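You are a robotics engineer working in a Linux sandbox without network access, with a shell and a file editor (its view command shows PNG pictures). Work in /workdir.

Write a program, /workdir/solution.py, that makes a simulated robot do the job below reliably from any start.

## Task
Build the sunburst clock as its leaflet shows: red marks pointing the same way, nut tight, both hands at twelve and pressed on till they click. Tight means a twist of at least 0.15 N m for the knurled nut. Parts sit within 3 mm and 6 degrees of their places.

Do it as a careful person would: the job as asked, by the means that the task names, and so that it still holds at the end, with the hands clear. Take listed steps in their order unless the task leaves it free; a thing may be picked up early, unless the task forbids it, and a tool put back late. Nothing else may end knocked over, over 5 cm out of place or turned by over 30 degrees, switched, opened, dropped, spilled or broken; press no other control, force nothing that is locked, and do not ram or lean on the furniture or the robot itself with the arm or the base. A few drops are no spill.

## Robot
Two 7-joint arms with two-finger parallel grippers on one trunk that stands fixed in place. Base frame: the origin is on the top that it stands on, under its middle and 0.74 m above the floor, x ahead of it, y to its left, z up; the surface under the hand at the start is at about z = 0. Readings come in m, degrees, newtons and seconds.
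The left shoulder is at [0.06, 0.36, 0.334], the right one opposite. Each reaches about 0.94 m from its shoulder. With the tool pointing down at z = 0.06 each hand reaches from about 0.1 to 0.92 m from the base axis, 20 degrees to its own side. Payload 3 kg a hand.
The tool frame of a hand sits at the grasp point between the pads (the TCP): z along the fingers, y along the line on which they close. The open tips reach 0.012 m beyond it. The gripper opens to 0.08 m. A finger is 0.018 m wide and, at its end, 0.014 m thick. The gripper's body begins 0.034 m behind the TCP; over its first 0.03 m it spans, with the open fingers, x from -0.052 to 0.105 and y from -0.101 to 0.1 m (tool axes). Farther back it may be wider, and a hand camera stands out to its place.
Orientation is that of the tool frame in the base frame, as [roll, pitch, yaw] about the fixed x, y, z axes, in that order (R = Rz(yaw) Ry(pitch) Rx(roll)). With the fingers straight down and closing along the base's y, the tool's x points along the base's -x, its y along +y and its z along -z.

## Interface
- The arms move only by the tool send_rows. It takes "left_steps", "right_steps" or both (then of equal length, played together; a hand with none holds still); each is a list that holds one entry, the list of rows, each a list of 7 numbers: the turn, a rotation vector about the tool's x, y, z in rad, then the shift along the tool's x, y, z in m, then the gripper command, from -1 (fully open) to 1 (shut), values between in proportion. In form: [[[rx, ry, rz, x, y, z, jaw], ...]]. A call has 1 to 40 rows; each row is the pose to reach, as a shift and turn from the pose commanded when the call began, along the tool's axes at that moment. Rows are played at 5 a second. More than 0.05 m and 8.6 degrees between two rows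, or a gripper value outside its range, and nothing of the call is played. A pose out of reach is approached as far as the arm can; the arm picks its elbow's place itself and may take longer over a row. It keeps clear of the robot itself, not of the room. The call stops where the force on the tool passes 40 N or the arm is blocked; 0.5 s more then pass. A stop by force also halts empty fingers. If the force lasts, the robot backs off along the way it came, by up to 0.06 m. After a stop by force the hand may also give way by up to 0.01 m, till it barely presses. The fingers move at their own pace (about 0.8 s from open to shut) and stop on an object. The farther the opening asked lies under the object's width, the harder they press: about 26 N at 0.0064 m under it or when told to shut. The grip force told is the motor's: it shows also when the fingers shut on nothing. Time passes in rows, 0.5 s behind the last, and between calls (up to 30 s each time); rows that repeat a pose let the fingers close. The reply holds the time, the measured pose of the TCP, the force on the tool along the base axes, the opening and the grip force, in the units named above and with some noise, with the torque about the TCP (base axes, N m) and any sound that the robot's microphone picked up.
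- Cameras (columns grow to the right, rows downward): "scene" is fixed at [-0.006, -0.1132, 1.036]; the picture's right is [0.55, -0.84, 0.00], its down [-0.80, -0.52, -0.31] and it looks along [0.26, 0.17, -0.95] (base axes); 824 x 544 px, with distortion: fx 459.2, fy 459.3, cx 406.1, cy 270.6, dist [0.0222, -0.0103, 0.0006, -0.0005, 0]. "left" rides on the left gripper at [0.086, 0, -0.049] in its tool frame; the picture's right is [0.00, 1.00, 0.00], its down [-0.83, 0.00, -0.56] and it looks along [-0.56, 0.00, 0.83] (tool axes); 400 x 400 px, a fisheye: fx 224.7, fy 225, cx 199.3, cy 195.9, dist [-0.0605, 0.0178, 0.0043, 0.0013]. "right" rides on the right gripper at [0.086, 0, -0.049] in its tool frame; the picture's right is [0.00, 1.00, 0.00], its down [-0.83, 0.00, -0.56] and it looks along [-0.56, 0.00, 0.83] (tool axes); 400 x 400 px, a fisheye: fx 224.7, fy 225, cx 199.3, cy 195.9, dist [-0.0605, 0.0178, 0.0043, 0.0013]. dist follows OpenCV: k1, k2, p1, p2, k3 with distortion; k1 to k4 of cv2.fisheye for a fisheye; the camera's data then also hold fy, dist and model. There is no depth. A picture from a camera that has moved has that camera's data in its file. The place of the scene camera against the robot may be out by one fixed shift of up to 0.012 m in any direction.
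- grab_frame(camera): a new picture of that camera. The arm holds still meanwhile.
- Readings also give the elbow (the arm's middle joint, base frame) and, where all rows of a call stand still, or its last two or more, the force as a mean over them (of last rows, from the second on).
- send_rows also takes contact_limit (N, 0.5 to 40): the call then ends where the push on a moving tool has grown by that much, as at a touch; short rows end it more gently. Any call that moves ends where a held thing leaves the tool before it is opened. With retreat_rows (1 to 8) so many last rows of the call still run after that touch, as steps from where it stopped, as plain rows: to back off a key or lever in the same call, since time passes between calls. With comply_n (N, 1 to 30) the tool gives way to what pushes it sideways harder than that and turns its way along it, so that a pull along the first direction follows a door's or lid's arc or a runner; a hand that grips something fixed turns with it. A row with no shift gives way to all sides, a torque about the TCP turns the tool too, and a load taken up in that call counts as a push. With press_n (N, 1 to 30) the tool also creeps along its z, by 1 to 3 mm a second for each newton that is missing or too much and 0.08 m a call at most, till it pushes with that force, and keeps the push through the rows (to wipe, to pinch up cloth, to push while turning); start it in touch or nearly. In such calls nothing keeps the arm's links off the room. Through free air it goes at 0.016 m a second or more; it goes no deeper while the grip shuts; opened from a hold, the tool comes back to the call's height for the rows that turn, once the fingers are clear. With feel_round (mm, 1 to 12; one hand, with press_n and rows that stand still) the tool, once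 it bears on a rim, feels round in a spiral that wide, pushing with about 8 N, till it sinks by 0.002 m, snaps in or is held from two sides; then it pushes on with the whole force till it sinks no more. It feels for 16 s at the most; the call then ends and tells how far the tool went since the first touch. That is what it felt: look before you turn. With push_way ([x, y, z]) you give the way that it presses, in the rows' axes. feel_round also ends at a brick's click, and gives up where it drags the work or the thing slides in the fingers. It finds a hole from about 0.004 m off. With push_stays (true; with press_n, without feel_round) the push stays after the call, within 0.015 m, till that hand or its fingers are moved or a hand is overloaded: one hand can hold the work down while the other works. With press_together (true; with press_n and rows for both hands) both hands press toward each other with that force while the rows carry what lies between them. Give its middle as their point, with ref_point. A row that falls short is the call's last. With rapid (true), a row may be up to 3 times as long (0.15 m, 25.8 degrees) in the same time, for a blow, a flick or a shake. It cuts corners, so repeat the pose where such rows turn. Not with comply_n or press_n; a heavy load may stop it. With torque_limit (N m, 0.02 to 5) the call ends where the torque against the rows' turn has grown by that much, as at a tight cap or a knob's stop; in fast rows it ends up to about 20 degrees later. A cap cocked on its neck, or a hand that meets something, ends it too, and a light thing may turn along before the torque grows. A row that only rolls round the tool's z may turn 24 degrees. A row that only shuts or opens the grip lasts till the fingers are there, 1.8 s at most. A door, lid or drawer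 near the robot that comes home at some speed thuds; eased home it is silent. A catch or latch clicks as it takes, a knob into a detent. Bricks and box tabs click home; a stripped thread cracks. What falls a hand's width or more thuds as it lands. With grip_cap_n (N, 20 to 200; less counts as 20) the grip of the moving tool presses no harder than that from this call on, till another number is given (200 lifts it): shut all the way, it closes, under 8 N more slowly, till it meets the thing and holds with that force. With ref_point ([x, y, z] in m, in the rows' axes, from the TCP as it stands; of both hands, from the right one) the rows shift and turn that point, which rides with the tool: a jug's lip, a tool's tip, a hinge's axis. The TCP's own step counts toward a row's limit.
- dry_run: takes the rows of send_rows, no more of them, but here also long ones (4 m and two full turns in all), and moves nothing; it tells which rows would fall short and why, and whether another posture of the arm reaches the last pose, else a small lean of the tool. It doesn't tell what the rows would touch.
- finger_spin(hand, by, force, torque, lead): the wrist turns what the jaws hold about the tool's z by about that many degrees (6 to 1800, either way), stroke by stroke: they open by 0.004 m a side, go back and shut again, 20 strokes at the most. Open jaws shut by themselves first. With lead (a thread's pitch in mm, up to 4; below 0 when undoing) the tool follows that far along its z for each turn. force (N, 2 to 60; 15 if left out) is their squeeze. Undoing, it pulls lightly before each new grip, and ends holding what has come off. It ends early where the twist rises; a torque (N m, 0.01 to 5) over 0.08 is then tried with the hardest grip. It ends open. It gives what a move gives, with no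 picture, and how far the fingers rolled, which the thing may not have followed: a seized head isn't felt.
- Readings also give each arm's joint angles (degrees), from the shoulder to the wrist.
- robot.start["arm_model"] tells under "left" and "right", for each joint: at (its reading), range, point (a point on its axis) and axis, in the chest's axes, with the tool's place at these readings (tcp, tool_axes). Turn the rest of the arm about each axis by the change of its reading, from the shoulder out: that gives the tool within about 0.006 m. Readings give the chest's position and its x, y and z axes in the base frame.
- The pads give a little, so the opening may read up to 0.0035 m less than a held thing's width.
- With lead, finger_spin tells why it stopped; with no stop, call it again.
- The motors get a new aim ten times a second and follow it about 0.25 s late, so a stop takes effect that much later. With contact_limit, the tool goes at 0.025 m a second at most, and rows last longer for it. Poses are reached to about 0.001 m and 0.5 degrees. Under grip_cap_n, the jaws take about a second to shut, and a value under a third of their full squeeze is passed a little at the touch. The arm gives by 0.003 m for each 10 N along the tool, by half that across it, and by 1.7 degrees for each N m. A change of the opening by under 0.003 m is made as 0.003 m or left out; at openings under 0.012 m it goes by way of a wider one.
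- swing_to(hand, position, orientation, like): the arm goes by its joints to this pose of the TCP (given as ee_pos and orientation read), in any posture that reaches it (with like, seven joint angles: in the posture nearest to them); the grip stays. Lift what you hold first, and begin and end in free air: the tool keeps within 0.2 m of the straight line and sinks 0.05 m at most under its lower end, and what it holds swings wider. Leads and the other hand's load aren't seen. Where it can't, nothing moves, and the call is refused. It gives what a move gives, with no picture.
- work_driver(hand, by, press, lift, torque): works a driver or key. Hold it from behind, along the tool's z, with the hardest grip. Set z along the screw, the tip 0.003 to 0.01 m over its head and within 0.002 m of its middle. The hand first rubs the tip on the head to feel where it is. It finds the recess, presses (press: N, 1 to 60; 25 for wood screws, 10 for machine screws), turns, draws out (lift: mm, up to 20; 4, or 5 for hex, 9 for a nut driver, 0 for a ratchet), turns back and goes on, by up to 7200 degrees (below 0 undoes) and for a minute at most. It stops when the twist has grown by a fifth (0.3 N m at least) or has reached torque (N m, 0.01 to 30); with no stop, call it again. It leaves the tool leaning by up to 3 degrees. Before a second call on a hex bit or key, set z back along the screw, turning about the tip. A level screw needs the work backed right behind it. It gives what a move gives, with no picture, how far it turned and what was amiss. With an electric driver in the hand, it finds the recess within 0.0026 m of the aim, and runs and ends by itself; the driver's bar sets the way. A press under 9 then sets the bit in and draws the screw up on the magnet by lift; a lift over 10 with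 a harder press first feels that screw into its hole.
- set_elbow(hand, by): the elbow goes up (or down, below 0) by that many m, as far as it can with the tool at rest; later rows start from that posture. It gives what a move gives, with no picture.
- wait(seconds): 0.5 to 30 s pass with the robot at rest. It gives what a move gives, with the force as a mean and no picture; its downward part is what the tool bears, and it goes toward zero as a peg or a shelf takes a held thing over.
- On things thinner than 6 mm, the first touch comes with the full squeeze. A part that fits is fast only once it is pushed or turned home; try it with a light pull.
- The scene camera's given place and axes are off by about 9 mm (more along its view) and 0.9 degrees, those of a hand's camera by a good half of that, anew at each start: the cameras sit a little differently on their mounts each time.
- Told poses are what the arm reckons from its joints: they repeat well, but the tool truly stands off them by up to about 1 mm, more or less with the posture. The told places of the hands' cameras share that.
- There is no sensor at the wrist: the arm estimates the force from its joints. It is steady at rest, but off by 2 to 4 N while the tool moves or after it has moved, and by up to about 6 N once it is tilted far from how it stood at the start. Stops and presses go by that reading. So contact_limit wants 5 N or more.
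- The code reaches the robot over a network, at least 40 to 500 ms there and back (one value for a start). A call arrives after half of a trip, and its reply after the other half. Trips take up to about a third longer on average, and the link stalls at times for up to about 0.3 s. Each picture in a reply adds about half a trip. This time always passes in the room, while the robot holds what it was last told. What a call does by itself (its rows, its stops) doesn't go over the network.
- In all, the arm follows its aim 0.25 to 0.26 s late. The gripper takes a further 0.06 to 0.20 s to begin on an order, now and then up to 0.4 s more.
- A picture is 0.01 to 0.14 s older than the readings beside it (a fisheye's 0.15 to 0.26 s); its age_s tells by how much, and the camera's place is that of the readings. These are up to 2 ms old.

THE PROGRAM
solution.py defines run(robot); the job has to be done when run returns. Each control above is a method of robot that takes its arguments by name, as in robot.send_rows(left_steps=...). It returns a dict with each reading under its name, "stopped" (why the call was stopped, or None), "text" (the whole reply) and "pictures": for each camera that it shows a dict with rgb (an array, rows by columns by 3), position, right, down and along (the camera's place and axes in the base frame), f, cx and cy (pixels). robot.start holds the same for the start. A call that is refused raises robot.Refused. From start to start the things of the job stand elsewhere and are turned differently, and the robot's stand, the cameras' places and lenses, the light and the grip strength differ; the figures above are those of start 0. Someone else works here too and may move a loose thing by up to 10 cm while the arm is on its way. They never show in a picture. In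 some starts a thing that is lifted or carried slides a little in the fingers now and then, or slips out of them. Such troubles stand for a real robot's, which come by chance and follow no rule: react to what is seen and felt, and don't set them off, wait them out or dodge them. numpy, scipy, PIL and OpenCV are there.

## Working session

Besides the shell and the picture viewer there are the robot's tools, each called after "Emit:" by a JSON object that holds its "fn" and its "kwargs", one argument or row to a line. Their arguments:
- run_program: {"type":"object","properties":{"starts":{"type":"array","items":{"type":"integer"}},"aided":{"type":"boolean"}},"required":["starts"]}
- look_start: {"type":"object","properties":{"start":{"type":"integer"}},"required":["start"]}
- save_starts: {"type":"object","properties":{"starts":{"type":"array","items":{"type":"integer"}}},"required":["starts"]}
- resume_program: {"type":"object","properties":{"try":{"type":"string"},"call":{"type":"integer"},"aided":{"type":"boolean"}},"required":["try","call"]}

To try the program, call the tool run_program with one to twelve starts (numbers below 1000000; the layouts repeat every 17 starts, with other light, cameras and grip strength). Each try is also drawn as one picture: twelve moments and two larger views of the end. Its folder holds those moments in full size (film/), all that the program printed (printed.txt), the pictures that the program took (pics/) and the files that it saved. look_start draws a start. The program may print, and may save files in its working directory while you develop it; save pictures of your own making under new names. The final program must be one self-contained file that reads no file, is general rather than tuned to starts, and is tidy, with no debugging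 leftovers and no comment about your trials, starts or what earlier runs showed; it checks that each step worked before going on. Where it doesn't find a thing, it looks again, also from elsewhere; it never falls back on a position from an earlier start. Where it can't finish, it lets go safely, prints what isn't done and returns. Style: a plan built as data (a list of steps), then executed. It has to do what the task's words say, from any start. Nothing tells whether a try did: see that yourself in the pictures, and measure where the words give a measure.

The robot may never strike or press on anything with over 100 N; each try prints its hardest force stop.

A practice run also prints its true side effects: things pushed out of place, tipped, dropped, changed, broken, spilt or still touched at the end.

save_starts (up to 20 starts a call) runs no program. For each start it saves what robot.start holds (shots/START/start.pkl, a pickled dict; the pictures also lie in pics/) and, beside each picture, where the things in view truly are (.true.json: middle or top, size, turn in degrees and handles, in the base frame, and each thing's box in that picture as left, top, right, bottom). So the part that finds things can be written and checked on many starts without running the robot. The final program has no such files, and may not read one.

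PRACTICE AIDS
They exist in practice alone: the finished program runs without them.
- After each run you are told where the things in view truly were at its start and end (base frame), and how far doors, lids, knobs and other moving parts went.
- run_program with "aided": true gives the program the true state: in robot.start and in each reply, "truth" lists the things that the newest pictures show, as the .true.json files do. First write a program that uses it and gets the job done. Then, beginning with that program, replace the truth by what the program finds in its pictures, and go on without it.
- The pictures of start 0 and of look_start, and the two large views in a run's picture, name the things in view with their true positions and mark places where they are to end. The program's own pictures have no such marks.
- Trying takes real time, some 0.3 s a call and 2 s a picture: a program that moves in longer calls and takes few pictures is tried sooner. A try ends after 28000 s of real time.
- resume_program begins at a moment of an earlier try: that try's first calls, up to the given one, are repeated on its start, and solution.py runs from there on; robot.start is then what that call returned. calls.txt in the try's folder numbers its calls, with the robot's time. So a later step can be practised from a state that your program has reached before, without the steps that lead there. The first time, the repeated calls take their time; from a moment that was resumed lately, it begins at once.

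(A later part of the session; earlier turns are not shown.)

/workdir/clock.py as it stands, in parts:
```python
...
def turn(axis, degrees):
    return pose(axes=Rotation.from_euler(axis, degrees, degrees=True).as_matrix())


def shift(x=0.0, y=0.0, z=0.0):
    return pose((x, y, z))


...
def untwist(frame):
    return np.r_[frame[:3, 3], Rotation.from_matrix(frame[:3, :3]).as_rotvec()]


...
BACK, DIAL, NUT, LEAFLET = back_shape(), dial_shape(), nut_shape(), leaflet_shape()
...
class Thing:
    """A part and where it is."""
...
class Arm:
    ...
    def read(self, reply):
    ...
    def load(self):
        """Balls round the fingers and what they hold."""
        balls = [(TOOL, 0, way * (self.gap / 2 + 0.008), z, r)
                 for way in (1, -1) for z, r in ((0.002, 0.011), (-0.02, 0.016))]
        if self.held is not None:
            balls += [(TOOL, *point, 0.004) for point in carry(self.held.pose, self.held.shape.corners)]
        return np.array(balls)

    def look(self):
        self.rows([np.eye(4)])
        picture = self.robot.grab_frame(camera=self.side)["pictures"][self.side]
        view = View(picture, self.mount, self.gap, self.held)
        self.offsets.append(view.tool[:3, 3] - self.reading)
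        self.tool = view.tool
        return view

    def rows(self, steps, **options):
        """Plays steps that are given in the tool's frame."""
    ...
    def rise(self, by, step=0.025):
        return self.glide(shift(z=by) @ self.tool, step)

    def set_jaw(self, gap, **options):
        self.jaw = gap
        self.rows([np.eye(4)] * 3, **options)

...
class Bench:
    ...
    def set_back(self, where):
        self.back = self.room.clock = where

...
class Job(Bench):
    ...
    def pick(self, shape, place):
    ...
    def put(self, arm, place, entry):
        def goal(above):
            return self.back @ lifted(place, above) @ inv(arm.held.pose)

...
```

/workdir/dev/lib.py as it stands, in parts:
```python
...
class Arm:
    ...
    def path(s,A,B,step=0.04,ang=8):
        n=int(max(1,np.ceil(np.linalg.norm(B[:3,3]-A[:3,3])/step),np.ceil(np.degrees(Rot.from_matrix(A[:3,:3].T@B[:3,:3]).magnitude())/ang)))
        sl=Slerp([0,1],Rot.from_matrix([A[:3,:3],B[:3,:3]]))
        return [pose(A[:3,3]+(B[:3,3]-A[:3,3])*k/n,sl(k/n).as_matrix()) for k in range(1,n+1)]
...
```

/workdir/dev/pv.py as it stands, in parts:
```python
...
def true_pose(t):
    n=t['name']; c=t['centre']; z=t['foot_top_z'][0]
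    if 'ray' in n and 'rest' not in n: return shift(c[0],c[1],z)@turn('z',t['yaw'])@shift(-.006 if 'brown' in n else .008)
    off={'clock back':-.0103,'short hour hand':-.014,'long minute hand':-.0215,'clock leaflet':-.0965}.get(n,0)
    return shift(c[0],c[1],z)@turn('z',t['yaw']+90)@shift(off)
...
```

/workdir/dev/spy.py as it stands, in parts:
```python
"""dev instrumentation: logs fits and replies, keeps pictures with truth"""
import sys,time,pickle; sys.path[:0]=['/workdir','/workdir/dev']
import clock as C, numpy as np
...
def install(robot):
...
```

```bash
cd /workdir; head -90 runs/007_start8/printed.txt | cut -c1-150; grep -E "^(seat|placed|choice|time)" runs/007_start8/printed.txt; tail -3 runs/007_start8/calls.txt | cut -c1-200
```

```text
   fit#10 clock back q=0.95 n=494 d=[ 0.06 -0.04  0.06  0.08 -0.04 -0.  ]
   fit#13 clock back q=0.85 n=457 d=[-0.06  0.19  0.12 -0.07  0.1   0.01]
   fit#16 clock back q=0.85 n=465 d=[ 0.08 -0.1   0.07  0.05  0.04 -0.01]
   fit#19 clock back q=0.87 n=439 d=[-0.08  0.   -0.07  0.01 -0.06 -0.01]
   fit#33 clock back q=0.93 n=501 d=[ 0.03 -0.12 -0.26  0.26  0.02 -0.01]
   fit#36 clock back q=0.87 n=465 d=[-0.09 -0.08  0.01  0.02  0.03 -0.02]
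   fit#39 clock back q=0.90 n=476 d=[ 0.13  0.07  0.03 -0.05 -0.07  0.01]
   fit#42 clock back q=0.90 n=453 d=[-0.06  0.04  0.02 -0.01  0.05 -0.05]
dial [ 465.57 -262.51    0.  ] 58 0.84
nut [ 188.24 -175.08    0.  ] 0 0.97
minute hand [ 383.53 -412.76    0.  ] -92 0.73
hour hand [ 278.48 -169.09    0.  ] -126 0.8
long brown ray [335.43 247.29  10.  ] 86 0.93
long brown ray [522.94 240.73  10.  ] 90 0.9
long brown ray [429.28 244.21  10.  ] 88 0.86
short teal ray [382.54 245.81  10.  ] 86 0.93
short teal ray [476.43 242.33  10.  ] 88 0.91
short teal ray [570.41 239.16  10.  ] 90 0.89
time 126.9209578037262
== long brown ray 12
choice left 2.2 0.0 [ 27.  17. -12. 141.   9.  23.  98.]
   fit#56 long brown ray q=0.88 n=90 d=[ 0.26 -0.03 -0.35 -0.07 -0.08  0.01]
   fit#59 long brown ray q=0.83 n=180 d=[-0.29 -0.14  0.68 -0.14  0.13  0.05]
 #60 send_rows {'contact_limit': 7} z=24.1 F=[-0.2, 0.1, -0.3] gap=0.032 stop=None []
   fit#63 long brown ray q=0.89 n=82 d=[ 0.37 -0.21  0.07 -0.   -0.1   0.23]
   fit#68 long brown ray held q=0.66 n=85 d=[-0.1   0.17 -0.33 -0.51 -0.33  0.19]
   fit#68 clock back q=0.93 n=266 d=[-0.57  0.03 -0.01  0.01 -0.03 -0.05]
   fit#71 long brown ray held q=0.71 n=85 d=[-0.1  -0.   -0.03  0.47  0.17 -0.13]
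   fit#71 clock back q=0.92 n=173 d=[ 0.13  0.19  0.16 -0.    0.07  0.08]
 #73 send_rows {'contact_limit': 6} z=33.1 F=[-0.4, 0.1, 3.5] gap=0.0252 stop=None []
   fit#75 long brown ray held q=0.66 n=85 d=[ 0.    0.02 -0.02  0.18  0.    0.  ]
   fit#75 clock back q=0.92 n=144 d=[ 0.1   0.17  0.04  0.   -0.01 -0.09]
seat [ 0.84 -0.55 -0.05  0.06 -0.16  0.08]
   fit#79 clock back q=0.94 n=280 d=[-0.17 -0.43 -0.22 -0.02 -0.09 -0.04]
   fit#79 long brown ray q=0.70 n=90 d=[ 0.98 -0.39 -0.7  -0.25 -0.25 -0.24]
placed 0.7 [ 0.98 -0.39 -0.7  -0.25 -0.25 -0.24]
time 176.85554385185242
== long brown ray 4
choice left 2.4 0.0 [ 33.   7. -14. 158.   6.  16. 101.]
   fit#84 long brown ray q=0.91 n=90 d=[ 0.24 -0.22 -0.3  -0.04 -0.09 -0.17]
   fit#87 long brown ray q=0.89 n=180 d=[-0.02  0.13  0.52 -0.08  0.12  0.14]
 #88 send_rows {'contact_limit': 7} z=24.2 F=[-0.1, 0.8, 1.3] gap=0.032 stop=None []
   fit#91 long brown ray q=0.88 n=82 d=[ 0.02 -0.83  0.08 -0.02 -0.01  0.05]
   fit#96 long brown ray held q=0.95 n=82 d=[-0.29  0.05  0.09  0.29 -0.24 -0.01]
   fit#96 clock back q=0.95 n=254 d=[ 0.86  0.32 -0.03 -0.05 -0.03  0.05]
   fit#99 long brown ray held q=0.88 n=82 d=[-0.06  0.06  0.05  0.52 -0.09 -0.01]
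   fit#99 clock back q=0.92 n=166 d=[ 0.    0.34  0.41 -0.07  0.15 -0.14]
 #101 send_rows {'contact_limit': 6} z=32.7 F=[1.2, 1.0, 1.3] gap=0.0245 stop=stopped in row 11 (left hand): the force on the tool changed by as much 
   fit#103 long brown ray held q=0.87 n=82 d=[ 0.05 -0.   -0.03 -0.06 -0.12  0.03]
   fit#103 clock back q=0.91 n=141 d=[-0.08 -0.11 -0.02 -0.01  0.05  0.09]
seat [ 0.31  0.01 -0.14  0.2   0.12 -0.12]
   fit#107 clock back q=0.96 n=265 d=[-0.2   0.15 -0.45  0.03 -0.14  0.16]
   fit#107 long brown ray q=0.97 n=90 d=[ 0.26  0.27 -0.29  0.13 -0.33 -0.02]
placed 0.97 [ 0.26  0.27 -0.29  0.12 -0.33 -0.02]
time 217.35874032974243
== long brown ray 8
choice right 3.2 0.0 [ 53.  40.  14.  99. -14.  42. -12.]
   fit#115 long brown ray q=0.91 n=90 d=[ 1.33 -1.24 -0.18 -0.02  0.11 -0.04]
   fit#118 long brown ray q=0.86 n=180 d=[-0.05  0.    0.67 -0.01  0.06  0.04]
 #119 send_rows {'contact_limit': 7} z=24.9 F=[-1.7, -1.1, 1.2] gap=0.0328 stop=None []
   fit#122 long brown ray q=0.81 n=72 d=[ 0.68 -0.19  0.07 -0.03  0.03  0.15]
   fit#127 long brown ray held q=0.94 n=72 d=[-0.47 -0.11  0.37  0.03 -0.29 -0.02]
   fit#127 clock back q=0.89 n=272 d=[ 1.13  0.11  0.62  0.01  0.19 -0.04]
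   fit#130 long brown ray held q=0.85 n=71 d=[-0.51  0.03  0.37  0.    0.22 -0.05]
   fit#130 clock back q=0.88 n=200 d=[-0.1  -0.07  0.24  0.04  0.03  0.08]
 #132 send_rows {'contact_limit': 6} z=32.9 F=[-0.1, -1.0, 1.7] gap=0.0248 stop=stopped in row 11 (right hand): the force on the tool changed by as mu
   fit#134 long brown ray held q=0.74 n=73 d=[-0.15 -0.05  0.3   0.03  0.08 -0.06]
   fit#134 clock back q=0.87 n=170 d=[-0.13 -0.1   0.12  0.01 -0.02  0.15]
seat [-0.45  0.19  0.4   0.17 -0.04 -0.24]
   fit#138 clock back q=0.87 n=278 d=[ 0.07  0.31 -0.34 -0.03  0.05 -0.14]
   fit#138 long brown ray q=0.93 n=90 d=[-0.25  0.37  0.75  0.07  0.31  0.15]
placed 0.93 [-0.25  0.37  0.75  0.07  0.31  0.15]
time 257.7548670768738
== short teal ray 2
choice right 2.8 0.0 [ 52.  43.  11.  94. -11.  44. -18.]
   fit#143 short teal ray q=0.96 n=76 d=[ 1.06 -1.3   0.22  0.    0.07 -0.14]
   fit#146 short teal ray q=0.95 n=152 d=[-0.12  0.15  0.58  0.02  0.2   0.03]
 #147 send_rows {'contact_limit': 7} z=24.2 F=[-0.1, -0.8, 2.0] gap=0.032 stop=None []
   fit#150 short teal ray q=0.91 n=68 d=[ 0.08 -0.33  0.03  0.01 -0.01  0.07]
   fit#155 short teal ray held q=0.97 n=69 d=[-0.29 -0.01  0.03  0.11  0.09  0.01]
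   fit#155 clock back q=0.91 n=265 d=[-0.5   0.54  0.01  0.06 -0.13 -0.01]
   fit#158 short teal ray held q=1.00 n=70 d=[-0.08  0.02  0.07 -0.    0.08  0.03]
   fit#158 clock back q=0.87 n=175 d=[-0.07 -0.11  0.39  0.02 -0.02  0.06]
 #160 send_rows {'contact_limit': 6} z=32.3 F=[-0.4, -1.1, 3.7] gap=0.0245 stop=None []
   fit#162 short teal ray held q=0.91 n=70 d=[-0.06  0.04  0.02  0.15  0.16  0.  ]
   fit#162 clock back q=0.87 n=136 d=[-0.11  0.3   0.06  0.01 -0.09  0.05]
seat [ 0.61  0.4  -0.34  0.13  0.22  0.08]
   fit#166 clock back q=0.91 n=268 d=[-0.19 -0.27 -0.49  0.04  0.07 -0.08]
   fit#166 short teal ray q=1.00 n=76 d=[ 0.44 -0.48 -0.06 -0.08  0.12 -0.57]
placed 1.0 [ 0.44 -0.48 -0.06 -0.08  0.12 -0.56]
time 126.9209578037262
choice left 2.2 0.0 [ 27.  17. -12. 141.   9.  23.  98.]
seat [ 0.84 -0.55 -0.05  0.06 -0.16  0.08]
placed 0.7 [ 0.98 -0.39 -0.7  -0.25 -0.25 -0.24]
time 176.85554385185242
choice left 2.4 0.0 [ 33.   7. -14. 158.   6.  16. 101.]
seat [ 0.31  0.01 -0.14  0.2   0.12 -0.12]
placed 0.97 [ 0.26  0.27 -0.29  0.12 -0.33 -0.02]
time 217.35874032974243
choice right 3.2 0.0 [ 53.  40.  14.  99. -14.  42. -12.]
seat [-0.45  0.19  0.4   0.17 -0.04 -0.24]
placed 0.93 [-0.25  0.37  0.75  0.07  0.31  0.15]
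time 257.7548670768738
choice right 2.8 0.0 [ 52.  43.  11.  94. -11.  44. -18.]
seat [ 0.61  0.4  -0.34  0.13  0.22  0.08]
placed 1.0 [ 0.44 -0.48 -0.06 -0.08  0.12 -0.56]
time 299.41290950775146
choice left 3.1 0.0 [ 28.  12. -11. 150.   7.  19.  99.]
seat [-0.18  0.17 -0.21  0.39 -0.12 -0.05]
placed 1.0 [-0.58 -0.04  0.12 -0.38  0.08 -0.05]
time 344.28815817832947
choice left 3.3 0.0 [ 25.  22. -11. 132.   9.  27.  97.]
seat [-0.27 -0.43 -0.19 -0.15  0.2   0.2 ]
placed 0.97 [-0.14 -0.47 -0.25 -0.14  0.03 -0.1 ]
time 387.440847158432
choice right 2.2 0 [  4.  14.   3. 147.  -2.  19. -34.]
seat [ 0.1  -0.38  0.76  0.14  0.04  0.09]
placed 0.94 [ 0.22 -0.49  0.67  0.09 -0.18  0.14]
255 361.2 s send_rows
256 362.1 s send_rows
257 362.4 s grab_frame
```

View /workdir/runs/007_start8/film.png

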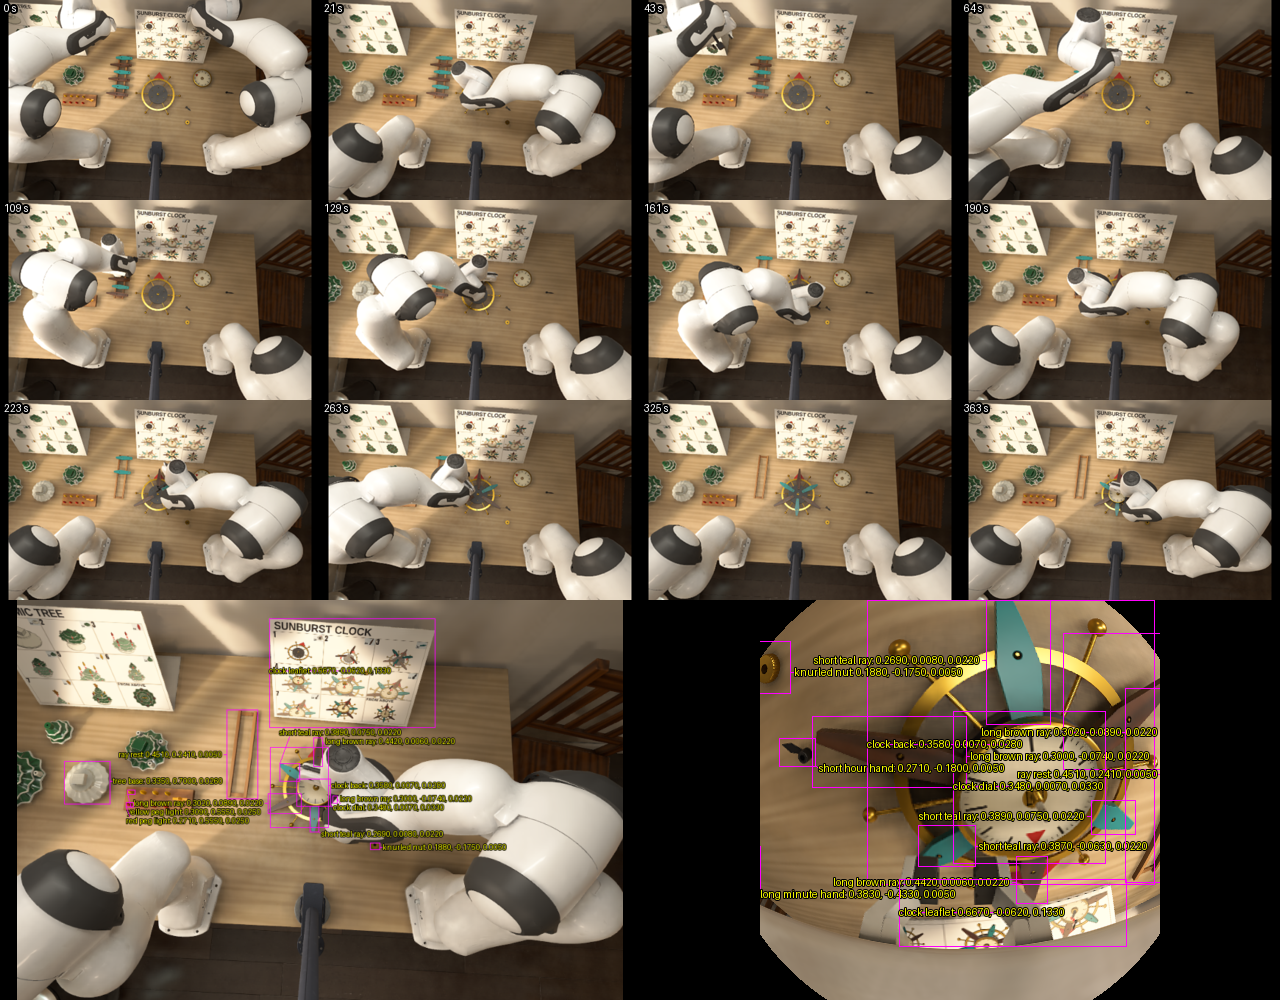

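```bash
cd /workdir; cat >> dev/spy.py <<'E'
def restore(job,path):
    s=pickle.load(open(path,'rb')); SH={x.name:x for x in(C.BACK,C.DIAL,C.NUT,C.BROWN_RAY,C.TEAL_RAY,C.HOUR_HAND,C.MINUTE_HAND)}
    job.set_back(s['back']); job.loose=[C.Thing(SH[n],p) for n,p in s['loose']]; job.mounted=[C.Thing(SH[n],p) for n,p in s['mounted']]
    job.room.leaflet=s['leaflet']; job.room.clutter=s['clutter']
    for k,a in job.arms.items(): a.mount.error,a.offsets,a.jaw=s['err'][k]; a.mount.calibrated=True; a.read(a.reply)
def store(job,spy,path='state.pkl'):
    pickle.dump(dict(back=job.back,loose=[(t.shape.name,t.pose) for t in job.loose],mounted=[(t.shape.name,t.pose) for t in job.mounted],leaflet=job.room.leaflet,clutter=job.room.clutter,err={s:(a.mount.error,a.offsets,a.jaw) for s,a in job.arms.items()},n=spy.n),open(path,'wb'))
E
cat > solution.py <<'E'
import sys; sys.path[:0]=['/workdir','/workdir/dev']
import spy as S, time, pickle, traceback
from clock import *
def run(robot):
    spy=S.install(robot); job=Job(spy); S.restore(job,'/workdir/runs/007_start8/state.pkl')
    def truth(n): print('   truth',[(t['centre'],t['yaw'],t['tilt'],t['foot_top_z']) for t in spy.truth if n in t['name']])
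    try:
        P=shift(z=.029); arm=job.pick(NUT,P); job.put(arm,P,.028); truth('nut')
        for k in range(8):
            r=arm.read(spy.finger_spin(hand=arm.side,by=360,lead=1.0,torque=0.2)); print(r['text']); arm.jaw=arm.gap
            v=arm.look(); truth('nut'); truth('back')
            if 'twist' in r['text'] and 'ris' in r['text']: break
    except Exception: traceback.print_exc(file=sys.stdout)
    spy.save()
E
```

```text
(no output)
```

Emit:
{"fn": "resume_program", "kwargs": {
  "try": "007_start8",
  "call": 256,
  "aided": true
}}

```text
start 8: the program ran to its end; ended at 628 s after 50 calls; force stops 0; side effects: none; picture: runs/008_start8/film.png
truly, at the start (base frame, m): clock back middle [0.358, 0.007, 0.028], turned -91.0 degrees; long brown ray middle [0.337, 0.254, 0.014], turned 86.0 degrees; long brown ray middle [0.43, 0.25, 0.014], turned 88.0 degrees; long brown ray middle [0.524, 0.247, 0.014], turned 90.0 degrees; short teal ray middle [0.383, 0.238, 0.014], turned 86.0 degrees; short teal ray middle [0.477, 0.235, 0.014], turned 88.0 degrees; short teal ray middle [0.571, 0.231, 0.014], turned 90.0 degrees; clock dial middle [0.466, -0.262, 0.007], turned -31.0 degrees; knurled nut middle [0.188, -0.175, 0.005], turned 163.0 degrees; short hour hand middle [0.271, -0.18, 0.005], turned 144.0 degrees; long minute hand middle [0.383, -0.433, 0.005], turned 177.0 degrees; clock leaflet middle [0.667, -0.062, 0.133], turned -92.0 degrees; ray rest middle [0.451, 0.241, 0.005], turned -92.0 degrees; medium tree tier middle [0.445, 0.535, 0.031], turned -108.0 degrees; star middle [0.29, 0.4, 0.035], turned -90.0 degrees; yellow peg light middle [0.309, 0.447, 0.025], turned -150.0 degrees
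truly, at the end (base frame, m): clock back middle [0.355, 0.023, 0.028], turned -51.0 degrees; long brown ray middle [0.26, 0.049, 0.022], turned 159.0 degrees; long brown ray middle [0.363, -0.076, 0.022], turned -81.0 degrees; long brown ray middle [0.42, 0.076, 0.022], turned 39.0 degrees; short teal ray middle [0.422, -0.012, 0.022], turned -21.0 degrees; short teal ray middle [0.286, -0.034, 0.022], turned -140.0 degrees; short teal ray middle [0.334, 0.095, 0.022], turned 99.0 degrees; clock dial middle [0.347, 0.016, 0.032], turned -51.0 degrees; knurled nut middle [0.347, 0.016, 0.033], turned -179.0 degrees; short hour hand middle [0.271, -0.18, 0.005], turned 144.0 degrees; long minute hand middle [0.383, -0.433, 0.005], turned 177.0 degrees; ray rest middle [0.451, 0.241, 0.005], turned -92.0 degrees; clock leaflet middle [0.667, -0.062, 0.133], turned -92.0 degrees; star middle [0.29, 0.4, 0.035], turned -90.0 degrees; yellow peg light middle [0.309, 0.447, 0.025], turned -150.0 degrees; red peg light middle [0.271, 0.447, 0.025], turned -150.0 degrees
3169, 0.6551]
chest position: [0.0001, 0.0001, 0.334]
chest axes: [[1.0, 0.0, 0.0], [0.0, 1.0, 0.0], [0.0, 0.0, 1.0]]
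fingers rolled: 360.0
strokes: 3
   truth [([0.346, 0.016, 0.034], 179.0, 0, [0.029, 0.038]), ([0.383, -0.433, 0.005], 177.0, 0, [0.0, 0.009])]
   truth [([0.355, 0.012, 0.028], -113.0, 0, [0.0, 0.056])]
 #45 finger_spin {'by': 360, 'lead': 1.0, 'torque': 0.2} z=46.6 F=[0.7, -2.3, -0.4] gap=0.0382 stop=None []
t: 597.3
left_ee_pos: [0.345, 0.017, 0.0466]
left_orientation: [-178.7, 1.6, -46.4]
left_force: [0.7, -2.3, -0.4]
left_mean force: [0.37, -1.92, -0.23]
left_ft_torque: [0.27, 0.04, 0.03]
left_finger_gap: 0.0382
left_grip_force: 0.0
left_joint angles: [-4.1, 30.9, 46.6, 141.0, -54.2, 29.3, -137.4]
left_elbow: [0.2749, 0.315, 0.576]
right_ee_pos: [0.3313, -0.6822, 0.4284]
right_orientation: [-180.0, -0.1, 80.0]
right_force: [-0.9, -1.1, 1.1]
right_mean force: [-0.85, -1.09, 1.14]
right_ft_torque: [0.03, 0.02, 0.18]
right_finger_gap: 0.0166
right_grip_force: 0.1
right_joint angles: [-48.8, -25.0, -0.9, 130.1, -0.4, 75.0, 50.4]
right_elbow: [0.0201, -0.3169, 0.6551]
chest position: [0.0001, 0.0001, 0.334]
chest axes: [[1.0, 0.0, 0.0], [0.0, 1.0, 0.0], [0.0, 0.0, 1.0]]
fingers rolled: 360.0
strokes: 3
   truth [([0.346, 0.016, 0.033], -179.0, 0, [0.029, 0.038]), ([0.383, -0.433, 0.005], 177.0, 0, [0.0, 0.009])]
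   truth [([0.355, 0.022, 0.028], -56.0, 0, [0.0, 0.056])]
 #48 finger_spin {'by': 360, 'lead': 1.0, 'torque': 0.2} z=47.2 F=[1.0, -1.5, -0.6] gap=0.0382 stop=None []
t: 626.7
left_ee_pos: [0.3459, 0.0175, 0.0472]
left_orientation: [-178.4, 1.2, -46.8]
left_force: [1.0, -1.5, -0.6]
left_mean force: [0.98, -1.46, -0.61]
left_ft_torque: [0.19, -0.04, 0.05]
left_finger_gap: 0.0382
left_grip_force: 0.0
left_joint angles: [-3.7, 30.5, 46.2, 141.1, -54.6, 28.9, -137.3]
left_elbow: [0.2729, 0.3139, 0.5769]
right_ee_pos: [0.3313, -0.6822, 0.4284]
right_orientation: [-180.0, -0.1, 80.0]
right_force: [-0.7, -1.1, 1.4]
right_mean force: [-0.76, -1.04, 1.25]
right_ft_torque: [0.01, 0.03, 0.2]
right_finger_gap: 0.0166
right_grip_force: 0.0
right_joint angles: [-48.8, -25.0, -1.0, 130.1, -0.4, 75.0, 50.5]
right_elbow: [0.0201, -0.3169, 0.6551]
chest position: [0.0001, 0.0001, 0.334]
chest axes: [[1.0, 0.0, 0.0], [0.0, 1.0, 0.0], [0.0, 0.0, 1.0]]
fingers rolled: 360.0
strokes: 3
   truth [([0.347, 0.016, 0.033], -179.0, 0, [0.029, 0.038]), ([0.383, -0.433, 0.005], 177.0, 0, [0.0, 0.009])]
   truth [([0.355, 0.023, 0.028], -51.0, 0, [0.0, 0.056])]
```

```bash
cd /workdir; grep -vE "^(right_|chest|left_(elbow|mean|grip|finger)|t:)" runs/008_start8/printed.txt | cut -c1-220 | head -110
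```

```text
choice left 2.3 0 [ 56.  27.  19. 126. -18.  29.  44.]
   fit#8 nut q=1.00 n=37 d=[ 0.53 -0.31 -0.43  0.01 -0.01  0.  ]
   fit#11 nut q=0.91 n=74 d=[-0.53  0.53  1.42 -0.04 -0.04 -0.  ]
 #12 send_rows {'contact_limit': 7} z=14.7 F=[1.3, -0.8, 0.1] gap=0.0367 stop=None []
   fit#15 nut q=0.94 n=33 d=[ 0.24  0.06  0.03 -0.16 -0.14 -0.  ]
   fit#19 nut held q=0.94 n=33 d=[ 0.05 -0.15 -0.03 -0.47 -0.46 -0.  ]
   fit#19 clock back q=0.90 n=239 d=[-0.39 -1.3  -0.15 -0.07 -0.08 -0.17]
   fit#22 nut held q=1.00 n=33 d=[ 0.07  0.03  0.    0.06 -0.04 -0.  ]
   fit#22 clock back q=0.88 n=222 d=[-0.07 -0.02 -0.11 -0.   -0.04 -0.01]
 #24 send_rows {'contact_limit': 6} z=51.4 F=[1.1, 0.4, 1.5] gap=0.0245 stop=stopped in row 24 (left hand): the force on the tool changed by as much as was asked; the commanded pose now lies on the row's line, as far alo
   fit#26 nut held q=0.85 n=33 d=[-0.13  0.04 -0.01 -0.59 -0.22  0.  ]
   fit#26 clock back q=0.86 n=183 d=[ 0.09  0.97  0.32 -0.04  0.02 -0.05]
seat [ 0.14 -0.58  7.81 -0.25 -0.31  0.11]
   truth [([0.348, 0.008, 0.041], 163.0, 0, [0.036, 0.045]), ([0.383, -0.433, 0.005], 177.0, 0, [0.0, 0.009])]
 #27 finger_spin {'by': 360, 'lead': 1.0, 'torque': 0.2} z=50.3 F=[1.8, -1.0, 0.2] gap=0.0389 stop=None []
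left_ee_pos: [0.3475, 0.0095, 0.0503]
left_orientation: [-179.9, 1.0, -46.2]
left_force: [1.8, -1.0, 0.2]
left_ft_torque: [0.15, 0.14, -0.01]
left_joint angles: [-2.8, 30.3, 45.7, 140.5, -51.3, 27.8, -139.3]
fingers rolled: 360.0
strokes: 3
   truth [([0.347, 0.009, 0.04], 163.0, 0, [0.035, 0.044]), ([0.383, -0.433, 0.005], 177.0, 0, [0.0, 0.009])]
   truth [([0.357, 0.008, 0.028], -96.0, 0, [0.0, 0.056])]
 #30 finger_spin {'by': 360, 'lead': 1.0, 'torque': 0.2} z=49.3 F=[0.6, -1.4, 0.4] gap=0.0389 stop=None []
left_ee_pos: [0.3474, 0.0105, 0.0493]
left_orientation: [-180.0, 1.1, -46.2]
left_force: [0.6, -1.4, 0.4]
left_ft_torque: [0.17, -0.06, 0.03]
left_joint angles: [-4.0, 31.0, 46.6, 140.5, -52.4, 28.5, -138.7]
fingers rolled: 360.0
strokes: 3
   truth [([0.347, 0.011, 0.039], 164.0, 0, [0.034, 0.043]), ([0.383, -0.433, 0.005], 177.0, 0, [0.0, 0.009])]
   truth [([0.357, 0.009, 0.028], -99.0, 0, [0.0, 0.056])]
 #33 finger_spin {'by': 360, 'lead': 1.0, 'torque': 0.2} z=49.4 F=[-0.2, -0.6, 0.0] gap=0.0385 stop=None []
left_ee_pos: [0.3461, 0.0131, 0.0494]
left_orientation: [-179.5, 0.9, -46.2]
left_force: [-0.2, -0.6, 0.0]
left_ft_torque: [0.07, 0.0, 0.03]
left_joint angles: [-4.4, 30.8, 46.9, 140.9, -53.6, 28.4, -137.7]
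fingers rolled: 360.0
strokes: 3
   truth [([0.347, 0.013, 0.037], 165.0, 0, [0.033, 0.042]), ([0.383, -0.433, 0.005], 177.0, 0, [0.0, 0.009])]
   truth [([0.357, 0.01, 0.028], -102.0, 0, [0.0, 0.056])]
 #36 finger_spin {'by': 360, 'lead': 1.0, 'torque': 0.2} z=48.4 F=[1.1, 0.4, -0.4] gap=0.0385 stop=None []
left_ee_pos: [0.3465, 0.0128, 0.0484]
left_orientation: [-179.3, 1.3, -46.3]
left_force: [1.1, 0.4, -0.4]
left_ft_torque: [0.04, 0.07, 0.09]
left_joint angles: [-4.4, 31.3, 47.1, 140.5, -53.7, 29.2, -137.7]
fingers rolled: 360.0
strokes: 3
   truth [([0.346, 0.013, 0.036], 167.0, 0, [0.032, 0.041]), ([0.383, -0.433, 0.005], 177.0, 0, [0.0, 0.009])]
   truth [([0.356, 0.011, 0.028], -104.0, 0, [0.0, 0.056])]
 #39 finger_spin {'by': 360, 'lead': 1.0, 'torque': 0.2} z=47.6 F=[1.4, -1.8, 0.8] gap=0.0382 stop=None []
left_ee_pos: [0.3461, 0.0154, 0.0476]
left_orientation: [-179.2, 1.5, -46.4]
left_force: [1.4, -1.8, 0.8]
left_ft_torque: [0.13, 0.14, 0.04]
left_joint angles: [-4.4, 31.1, 46.8, 140.8, -53.8, 29.2, -137.8]
fingers rolled: 360.0
strokes: 3
   truth [([0.347, 0.015, 0.035], 175.0, 0, [0.03, 0.039]), ([0.383, -0.433, 0.005], 177.0, 0, [0.0, 0.009])]
   truth [([0.356, 0.012, 0.028], -108.0, 0, [0.0, 0.056])]
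 #42 finger_spin {'by': 360, 'lead': 1.0, 'torque': 0.2} z=47.0 F=[2.0, -1.4, 0.9] gap=0.0382 stop=None []
left_ee_pos: [0.3452, 0.0165, 0.047]
left_orientation: [-179.0, 1.2, -46.4]
left_force: [2.0, -1.4, 0.9]
left_ft_torque: [0.11, 0.2, 0.02]
left_joint angles: [-4.2, 30.9, 46.5, 141.1, -54.4, 28.7, -137.3]
fingers rolled: 360.0
strokes: 3
   truth [([0.346, 0.016, 0.034], 179.0, 0, [0.029, 0.038]), ([0.383, -0.433, 0.005], 177.0, 0, [0.0, 0.009])]
   truth [([0.355, 0.012, 0.028], -113.0, 0, [0.0, 0.056])]
 #45 finger_spin {'by': 360, 'lead': 1.0, 'torque': 0.2} z=46.6 F=[0.7, -2.3, -0.4] gap=0.0382 stop=None []
left_ee_pos: [0.345, 0.017, 0.0466]
left_orientation: [-178.7, 1.6, -46.4]
left_force: [0.7, -2.3, -0.4]
left_ft_torque: [0.27, 0.04, 0.03]
left_joint angles: [-4.1, 30.9, 46.6, 141.0, -54.2, 29.3, -137.4]
fingers rolled: 360.0
strokes: 3
   truth [([0.346, 0.016, 0.033], -179.0, 0, [0.029, 0.038]), ([0.383, -0.433, 0.005], 177.0, 0, [0.0, 0.009])]
   truth [([0.355, 0.022, 0.028], -56.0, 0, [0.0, 0.056])]
 #48 finger_spin {'by': 360, 'lead': 1.0, 'torque': 0.2} z=47.2 F=[1.0, -1.5, -0.6] gap=0.0382 stop=None []
left_ee_pos: [0.3459, 0.0175, 0.0472]
left_orientation: [-178.4, 1.2, -46.8]
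left_force: [1.0, -1.5, -0.6]
left_ft_torque: [0.19, -0.04, 0.05]
left_joint angles: [-3.7, 30.5, 46.2, 141.1, -54.6, 28.9, -137.3]
fingers rolled: 360.0
strokes: 3
   truth [([0.347, 0.016, 0.033], -179.0, 0, [0.029, 0.038]), ([0.383, -0.433, 0.005], 177.0, 0, [0.0, 0.009])]
   truth [([0.355, 0.023, 0.028], -51.0, 0, [0.0, 0.056])]
```

```bash
cd /workdir; sed -n '1p;255,285p' runs/008_start8/calls.txt | cut -c1-100; cat > solution.py <<'E'
import sys; sys.path[:0]=['/workdir','/workdir/dev']
import spy as S, time, pickle, traceback
from clock import *
def run(robot):
    spy=S.install(robot); job=Job(spy); S.restore(job,'/workdir/runs/007_start8/state.pkl')
    def truth(n): print('   truth',n,[(t['centre'],t['yaw'],t['tilt'],t['foot_top_z']) for t in spy.truth if n in t['name']])
    try:
        P=shift(z=.029); arm=job.pick(NUT,P); job.put(arm,P,.028); truth(' nut'); T0=arm.tool.copy(); job.loose=[t for t in job.loose if t.shape is not NUT]
        def rep(tag): print(tag,'t',arm.reply['t'],'d',untwist(inv(T0)@arm.tool)*[1e3,1e3,1e3,57.3,57.3,57.3],'tq',arm.reply[arm.side+'_ft_torque'],arm.reply['stopped'],[l for l in arm.reply['text'].split('\n') if not l.startswith(('left','right','chest','t:'))])
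        tight=False
        for k in range(24):
            step=15 if k<15 else 3
            A=arm.tool; goal=shift(z=A[2,3]-T0[2,3])@T0
            r=arm.rows([inv(A)@goal@turn('z',a) for a in np.arange(step,120.1,step)],press_n=8,torque_limit=0.25); rep(f'turn{k}')
            if r['stopped']:
                arm.rows([np.eye(4)]*3); rep('still')
                for j in range(3):
                    arm.rows([turn('z',a) for a in np.arange(1,4.1,1)]+[turn('z',4)]*2,press_n=8); rep('more')
                tight=True
            arm.jaw=0.034; arm.rows([np.eye(4)]*2); rep('open')
            A=arm.tool; goal=shift(z=A[2,3]-T0[2,3])@T0; ang=np.degrees(untwist(inv(goal)@A)[5])
            arm.rows([inv(A)@goal@turn('z',a) for a in np.linspace(ang,0,17)[1:]])
            if k%3==2 or tight: arm.look(); truth(' nut'); truth('back')
            if tight: break
            arm.set_jaw(0.0)
        arm.held=None; arm.rise(0.06); S.store(job,spy)
    except Exception: traceback.print_exc(file=sys.stdout)
    spy.save()
E
```

```text
1 1.2 s send_rows
255 361.2 s send_rows
256 362.1 s send_rows
257 365.7 s swing_to
258 368.6 s swing_to
259 370.2 s send_rows
260 372.8 s swing_to
261 374.9 s swing_to
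262 377.5 s swing_to
263 378.4 s send_rows
264 378.6 s grab_frame
265 380.6 s send_rows
266 381.5 s send_rows
267 381.6 s grab_frame
268 383.4 s send_rows
269 384.9 s send_rows
270 385.9 s send_rows
271 386.1 s grab_frame
272 387.7 s send_rows
273 389.5 s swing_to
274 390.4 s send_rows
275 390.7 s grab_frame
276 391.9 s send_rows
277 392.8 s send_rows
278 393.0 s grab_frame
279 394.1 s send_rows
280 399.7 s send_rows
281 400.6 s send_rows
282 400.8 s grab_frame
283 420.5 s finger_spin
284 421.4 s send_rows
285 421.6 s grab_frame
```

Emit:
{"fn": "resume_program", "kwargs": {
  "try": "007_start8",
  "call": 256,
  "aided": true
}}

```text
start 8: the program ran to its end; ended at 448 s after 50 calls; force stops 0; side effects: none; picture: runs/009_start8/film.png
truly, at the start (base frame, m): clock back middle [0.358, 0.007, 0.028], turned -91.0 degrees; long brown ray middle [0.337, 0.254, 0.014], turned 86.0 degrees; long brown ray middle [0.43, 0.25, 0.014], turned 88.0 degrees; long brown ray middle [0.524, 0.247, 0.014], turned 90.0 degrees; short teal ray middle [0.383, 0.238, 0.014], turned 86.0 degrees; short teal ray middle [0.477, 0.235, 0.014], turned 88.0 degrees; short teal ray middle [0.571, 0.231, 0.014], turned 90.0 degrees; clock dial middle [0.466, -0.262, 0.007], turned -31.0 degrees; knurled nut middle [0.188, -0.175, 0.005], turned 163.0 degrees; short hour hand middle [0.271, -0.18, 0.005], turned 144.0 degrees; long minute hand middle [0.383, -0.433, 0.005], turned 177.0 degrees; clock leaflet middle [0.667, -0.062, 0.133], turned -92.0 degrees; ray rest middle [0.451, 0.241, 0.005], turned -92.0 degrees; medium tree tier middle [0.445, 0.535, 0.031], turned -108.0 degrees; star middle [0.29, 0.4, 0.035], turned -90.0 degrees; yellow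 peg light middle [0.309, 0.447, 0.025], turned -150.0 degrees
truly, at the end (base frame, m): clock back middle [0.341, 0.038, 0.028], turned -58.0 degrees; long brown ray middle [0.249, 0.076, 0.022], turned 152.0 degrees; long brown ray middle [0.337, -0.062, 0.022], turned -87.0 degrees; long brown ray middle [0.412, 0.083, 0.022], turned 33.0 degrees; short teal ray middle [0.403, -0.005, 0.022], turned -28.0 degrees; short teal ray middle [0.265, -0.011, 0.022], turned -148.0 degrees; short teal ray middle [0.329, 0.112, 0.022], turned 93.0 degrees; clock dial middle [0.332, 0.032, 0.033], turned -53.0 degrees; knurled nut middle [0.332, 0.032, 0.04], turned -177.0 degrees; short hour hand middle [0.271, -0.18, 0.005], turned 144.0 degrees; long minute hand middle [0.383, -0.433, 0.005], turned 177.0 degrees; ray rest middle [0.451, 0.241, 0.005], turned -92.0 degrees; clock leaflet middle [0.667, -0.062, 0.133], turned -92.0 degrees
t held q=0.76 n=33 d=[-0.06 -0.1   0.08 -0.16 -0.53  0.  ]
   fit#26 clock back q=0.86 n=197 d=[-1.29  0.97  0.05 -0.05 -0.01 -0.06]
seat [ 0.93 -1.24 10.25  0.21 -0.38 -0.2 ]
   truth  nut [([0.348, 0.008, 0.044], 162.0, 0, [0.039, 0.048])]
 #27 send_rows {'press_n': 8, 'torque_limit': 0.25} z=51.1 F=[0.5, 1.2, 7.3] gap=0.0245 stop=None []
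turn0 t 403.2 d [ -0.15  -0.18   3.04  -0.24   0.   120.  ] tq [0.16, 0.14, -0.05] None []
open t 404.9 d [ -0.08  -0.11   3.14  -0.24   0.01 120.1 ] tq [0.02, 0.14, -0.03] None []
 #31 send_rows {'press_n': 8, 'torque_limit': 0.25} z=48.0 F=[1.3, 1.2, 6.9] gap=0.0245 stop=None []
turn1 t 412.8 d [ -1.02   0.33   6.11  -0.12   0.22 120.2 ] tq [0.14, -0.01, -0.02] None []
open t 414.6 d [ -1.02   0.33   6.11  -0.12   0.22 120.2 ] tq [0.12, 0.05, 0.0] None []
 #35 send_rows {'press_n': 8, 'torque_limit': 0.25} z=44.3 F=[2.3, -1.2, 8.5] gap=0.0245 stop=None []
turn2 t 422.2 d [ -1.29   0.2    9.8    0.09   0.1  120.11] tq [-0.01, 0.02, -0.02] None []
open t 424.0 d [ -1.29   0.2    9.8    0.09   0.1  120.21] tq [0.0, 0.06, 0.0] None []
   truth  nut [([0.341, 0.027, 0.04], -175.0, 0, [0.035, 0.044])]
   truth back [([0.351, 0.032, 0.028], -65.0, 0, [0.0, 0.056])]
 #41 send_rows {'press_n': 8, 'torque_limit': 0.25} z=41.9 F=[0.2, -0.6, 2.0] gap=0.0 stop=stopped in row 5 (left hand): the torque grew by the amount asked; the commanded pose is now the measured one []
turn3 t 432.8 d [-1.48 -0.81 12.23 -0.07 -0.23 55.98] tq [-0.04, -0.04, -0.01] stopped in row 5 (left hand): the torque grew by the amount asked; the commanded pose is now the measured one ['stopped in row 5 (left hand): the torque grew by the amount asked; the commanded pose is now the measured one']
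still t 434.0 d [-1.48 -0.81 12.23 -0.07 -0.23 55.98] tq [-0.01, -0.06, -0.02] None []
 #43 send_rows {'press_n': 8} z=41.6 F=[-1.3, 0.8, 7.4] gap=0.0 stop=None []
more t 435.9 d [-1.91 -0.52 12.51 -0.17 -0.17 59.58] tq [0.09, 0.05, 0.16] None []
 #44 send_rows {'press_n': 8} z=41.4 F=[0.2, -1.7, 8.9] gap=0.0 stop=None []
more t 437.8 d [-2.13 -0.59 12.7  -0.4  -0.3  63.28] tq [0.17, 0.1, 0.1] None []
 #45 send_rows {'press_n': 8} z=41.4 F=[2.3, 0.2, 8.0] gap=0.0 stop=None []
more t 439.7 d [-2.55 -0.44 12.69 -0.36 -0.26 67.58] tq [-0.05, 0.13, 0.2] None []
open t 442.0 d [-2.74 -0.65 12.08 -0.45 -0.32 67.58] tq [0.13, 0.13, 0.06] None []
   truth  nut [([0.332, 0.032, 0.04], -177.0, 0, [0.035, 0.044])]
   truth back [([0.341, 0.038, 0.028], -58.0, 0, [0.0, 0.056])]
```

```bash
cd /workdir; ls; ls src dev runs; wc -l src/*.py; cat dev/build.sh; cat solution.py
```

```text
__pycache__
clock.py
dev
pics
runs
shots
solution.py
src
start0
dev:
__pycache__
build.sh
cal1.py
cal_back_cam.npy
cal_back_tcp.npy
cal_lback_cam.npy
cals.pkl
data.py
g1.py
g2.py
geo.py
kin.py
kin0.py
lib.py
m0.png
m1.png
m2.png
m3.png
m4.png
mont.py
mount.py
pv.py
sh1.py
show.py
spy.py
t1.py
t2.py
t3.py
t4.py
t5.py
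t6.py
t7.py
t_kin.py
tri.py
v.png
v2.png
vis.py

runs:
002_start8
003_start8
004_start4
005_start0
005_start12
006_start11
006_start13
006_start14
006_start15
006_start2
006_start3
006_start4
006_start5
006_start7
006_start8
007_start8
008_start8
009_start8

src:
a_geom.py
b_shapes.py
c_view.py
d_kin.py
e_arm.py
f_bench.py
g_job.py
   76 src/a_geom.py
  162 src/b_shapes.py
  235 src/c_view.py
  236 src/d_kin.py
  107 src/e_arm.py
  158 src/f_bench.py
  141 src/g_job.py
 1115 total
#!/bin/bash
cat /workdir/src/[a-z]_*.py > /workdir/clock.py
import sys; sys.path[:0]=['/workdir','/workdir/dev']
import spy as S, time, pickle, traceback
from clock import *
def run(robot):
    spy=S.install(robot); job=Job(spy); S.restore(job,'/workdir/runs/007_start8/state.pkl')
    def truth(n): print('   truth',n,[(t['centre'],t['yaw'],t['tilt'],t['foot_top_z']) for t in spy.truth if n in t['name']])
    try:
        P=shift(z=.029); arm=job.pick(NUT,P); job.put(arm,P,.028); truth(' nut'); T0=arm.tool.copy(); job.loose=[t for t in job.loose if t.shape is not NUT]
        def rep(tag): print(tag,'t',arm.reply['t'],'d',untwist(inv(T0)@arm.tool)*[1e3,1e3,1e3,57.3,57.3,57.3],'tq',arm.reply[arm.side+'_ft_torque'],arm.reply['stopped'],[l for l in arm.reply['text'].split('\n') if not l.startswith(('left','right','chest','t:'))])
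        tight=False
        for k in range(24):
            step=15 if k<15 else 3
            A=arm.tool; goal=shift(z=A[2,3]-T0[2,3])@T0
            r=arm.rows([inv(A)@goal@turn('z',a) for a in np.arange(step,120.1,step)],press_n=8,torque_limit=0.25); rep(f'turn{k}')
            if r['stopped']:
                arm.rows([np.eye(4)]*3); rep('still')
                for j in range(3):
                    arm.rows([turn('z',a) for a in np.arange(1,4.1,1)]+[turn('z',4)]*2,press_n=8); rep('more')
                tight=True
            arm.jaw=0.034; arm.rows([np.eye(4)]*2); rep('open')
            A=arm.tool; goal=shift(z=A[2,3]-T0[2,3])@T0; ang=np.degrees(untwist(inv(goal)@A)[5])
            arm.rows([inv(A)@goal@turn('z',a) for a in np.linspace(ang,0,17)[1:]])
            if k%3==2 or tight: arm.look(); truth(' nut'); truth('back')
            if tight: break
            arm.set_jaw(0.0)
        arm.held=None; arm.rise(0.06); S.store(job,spy)
    except Exception: traceback.print_exc(file=sys.stdout)
    spy.save()
```

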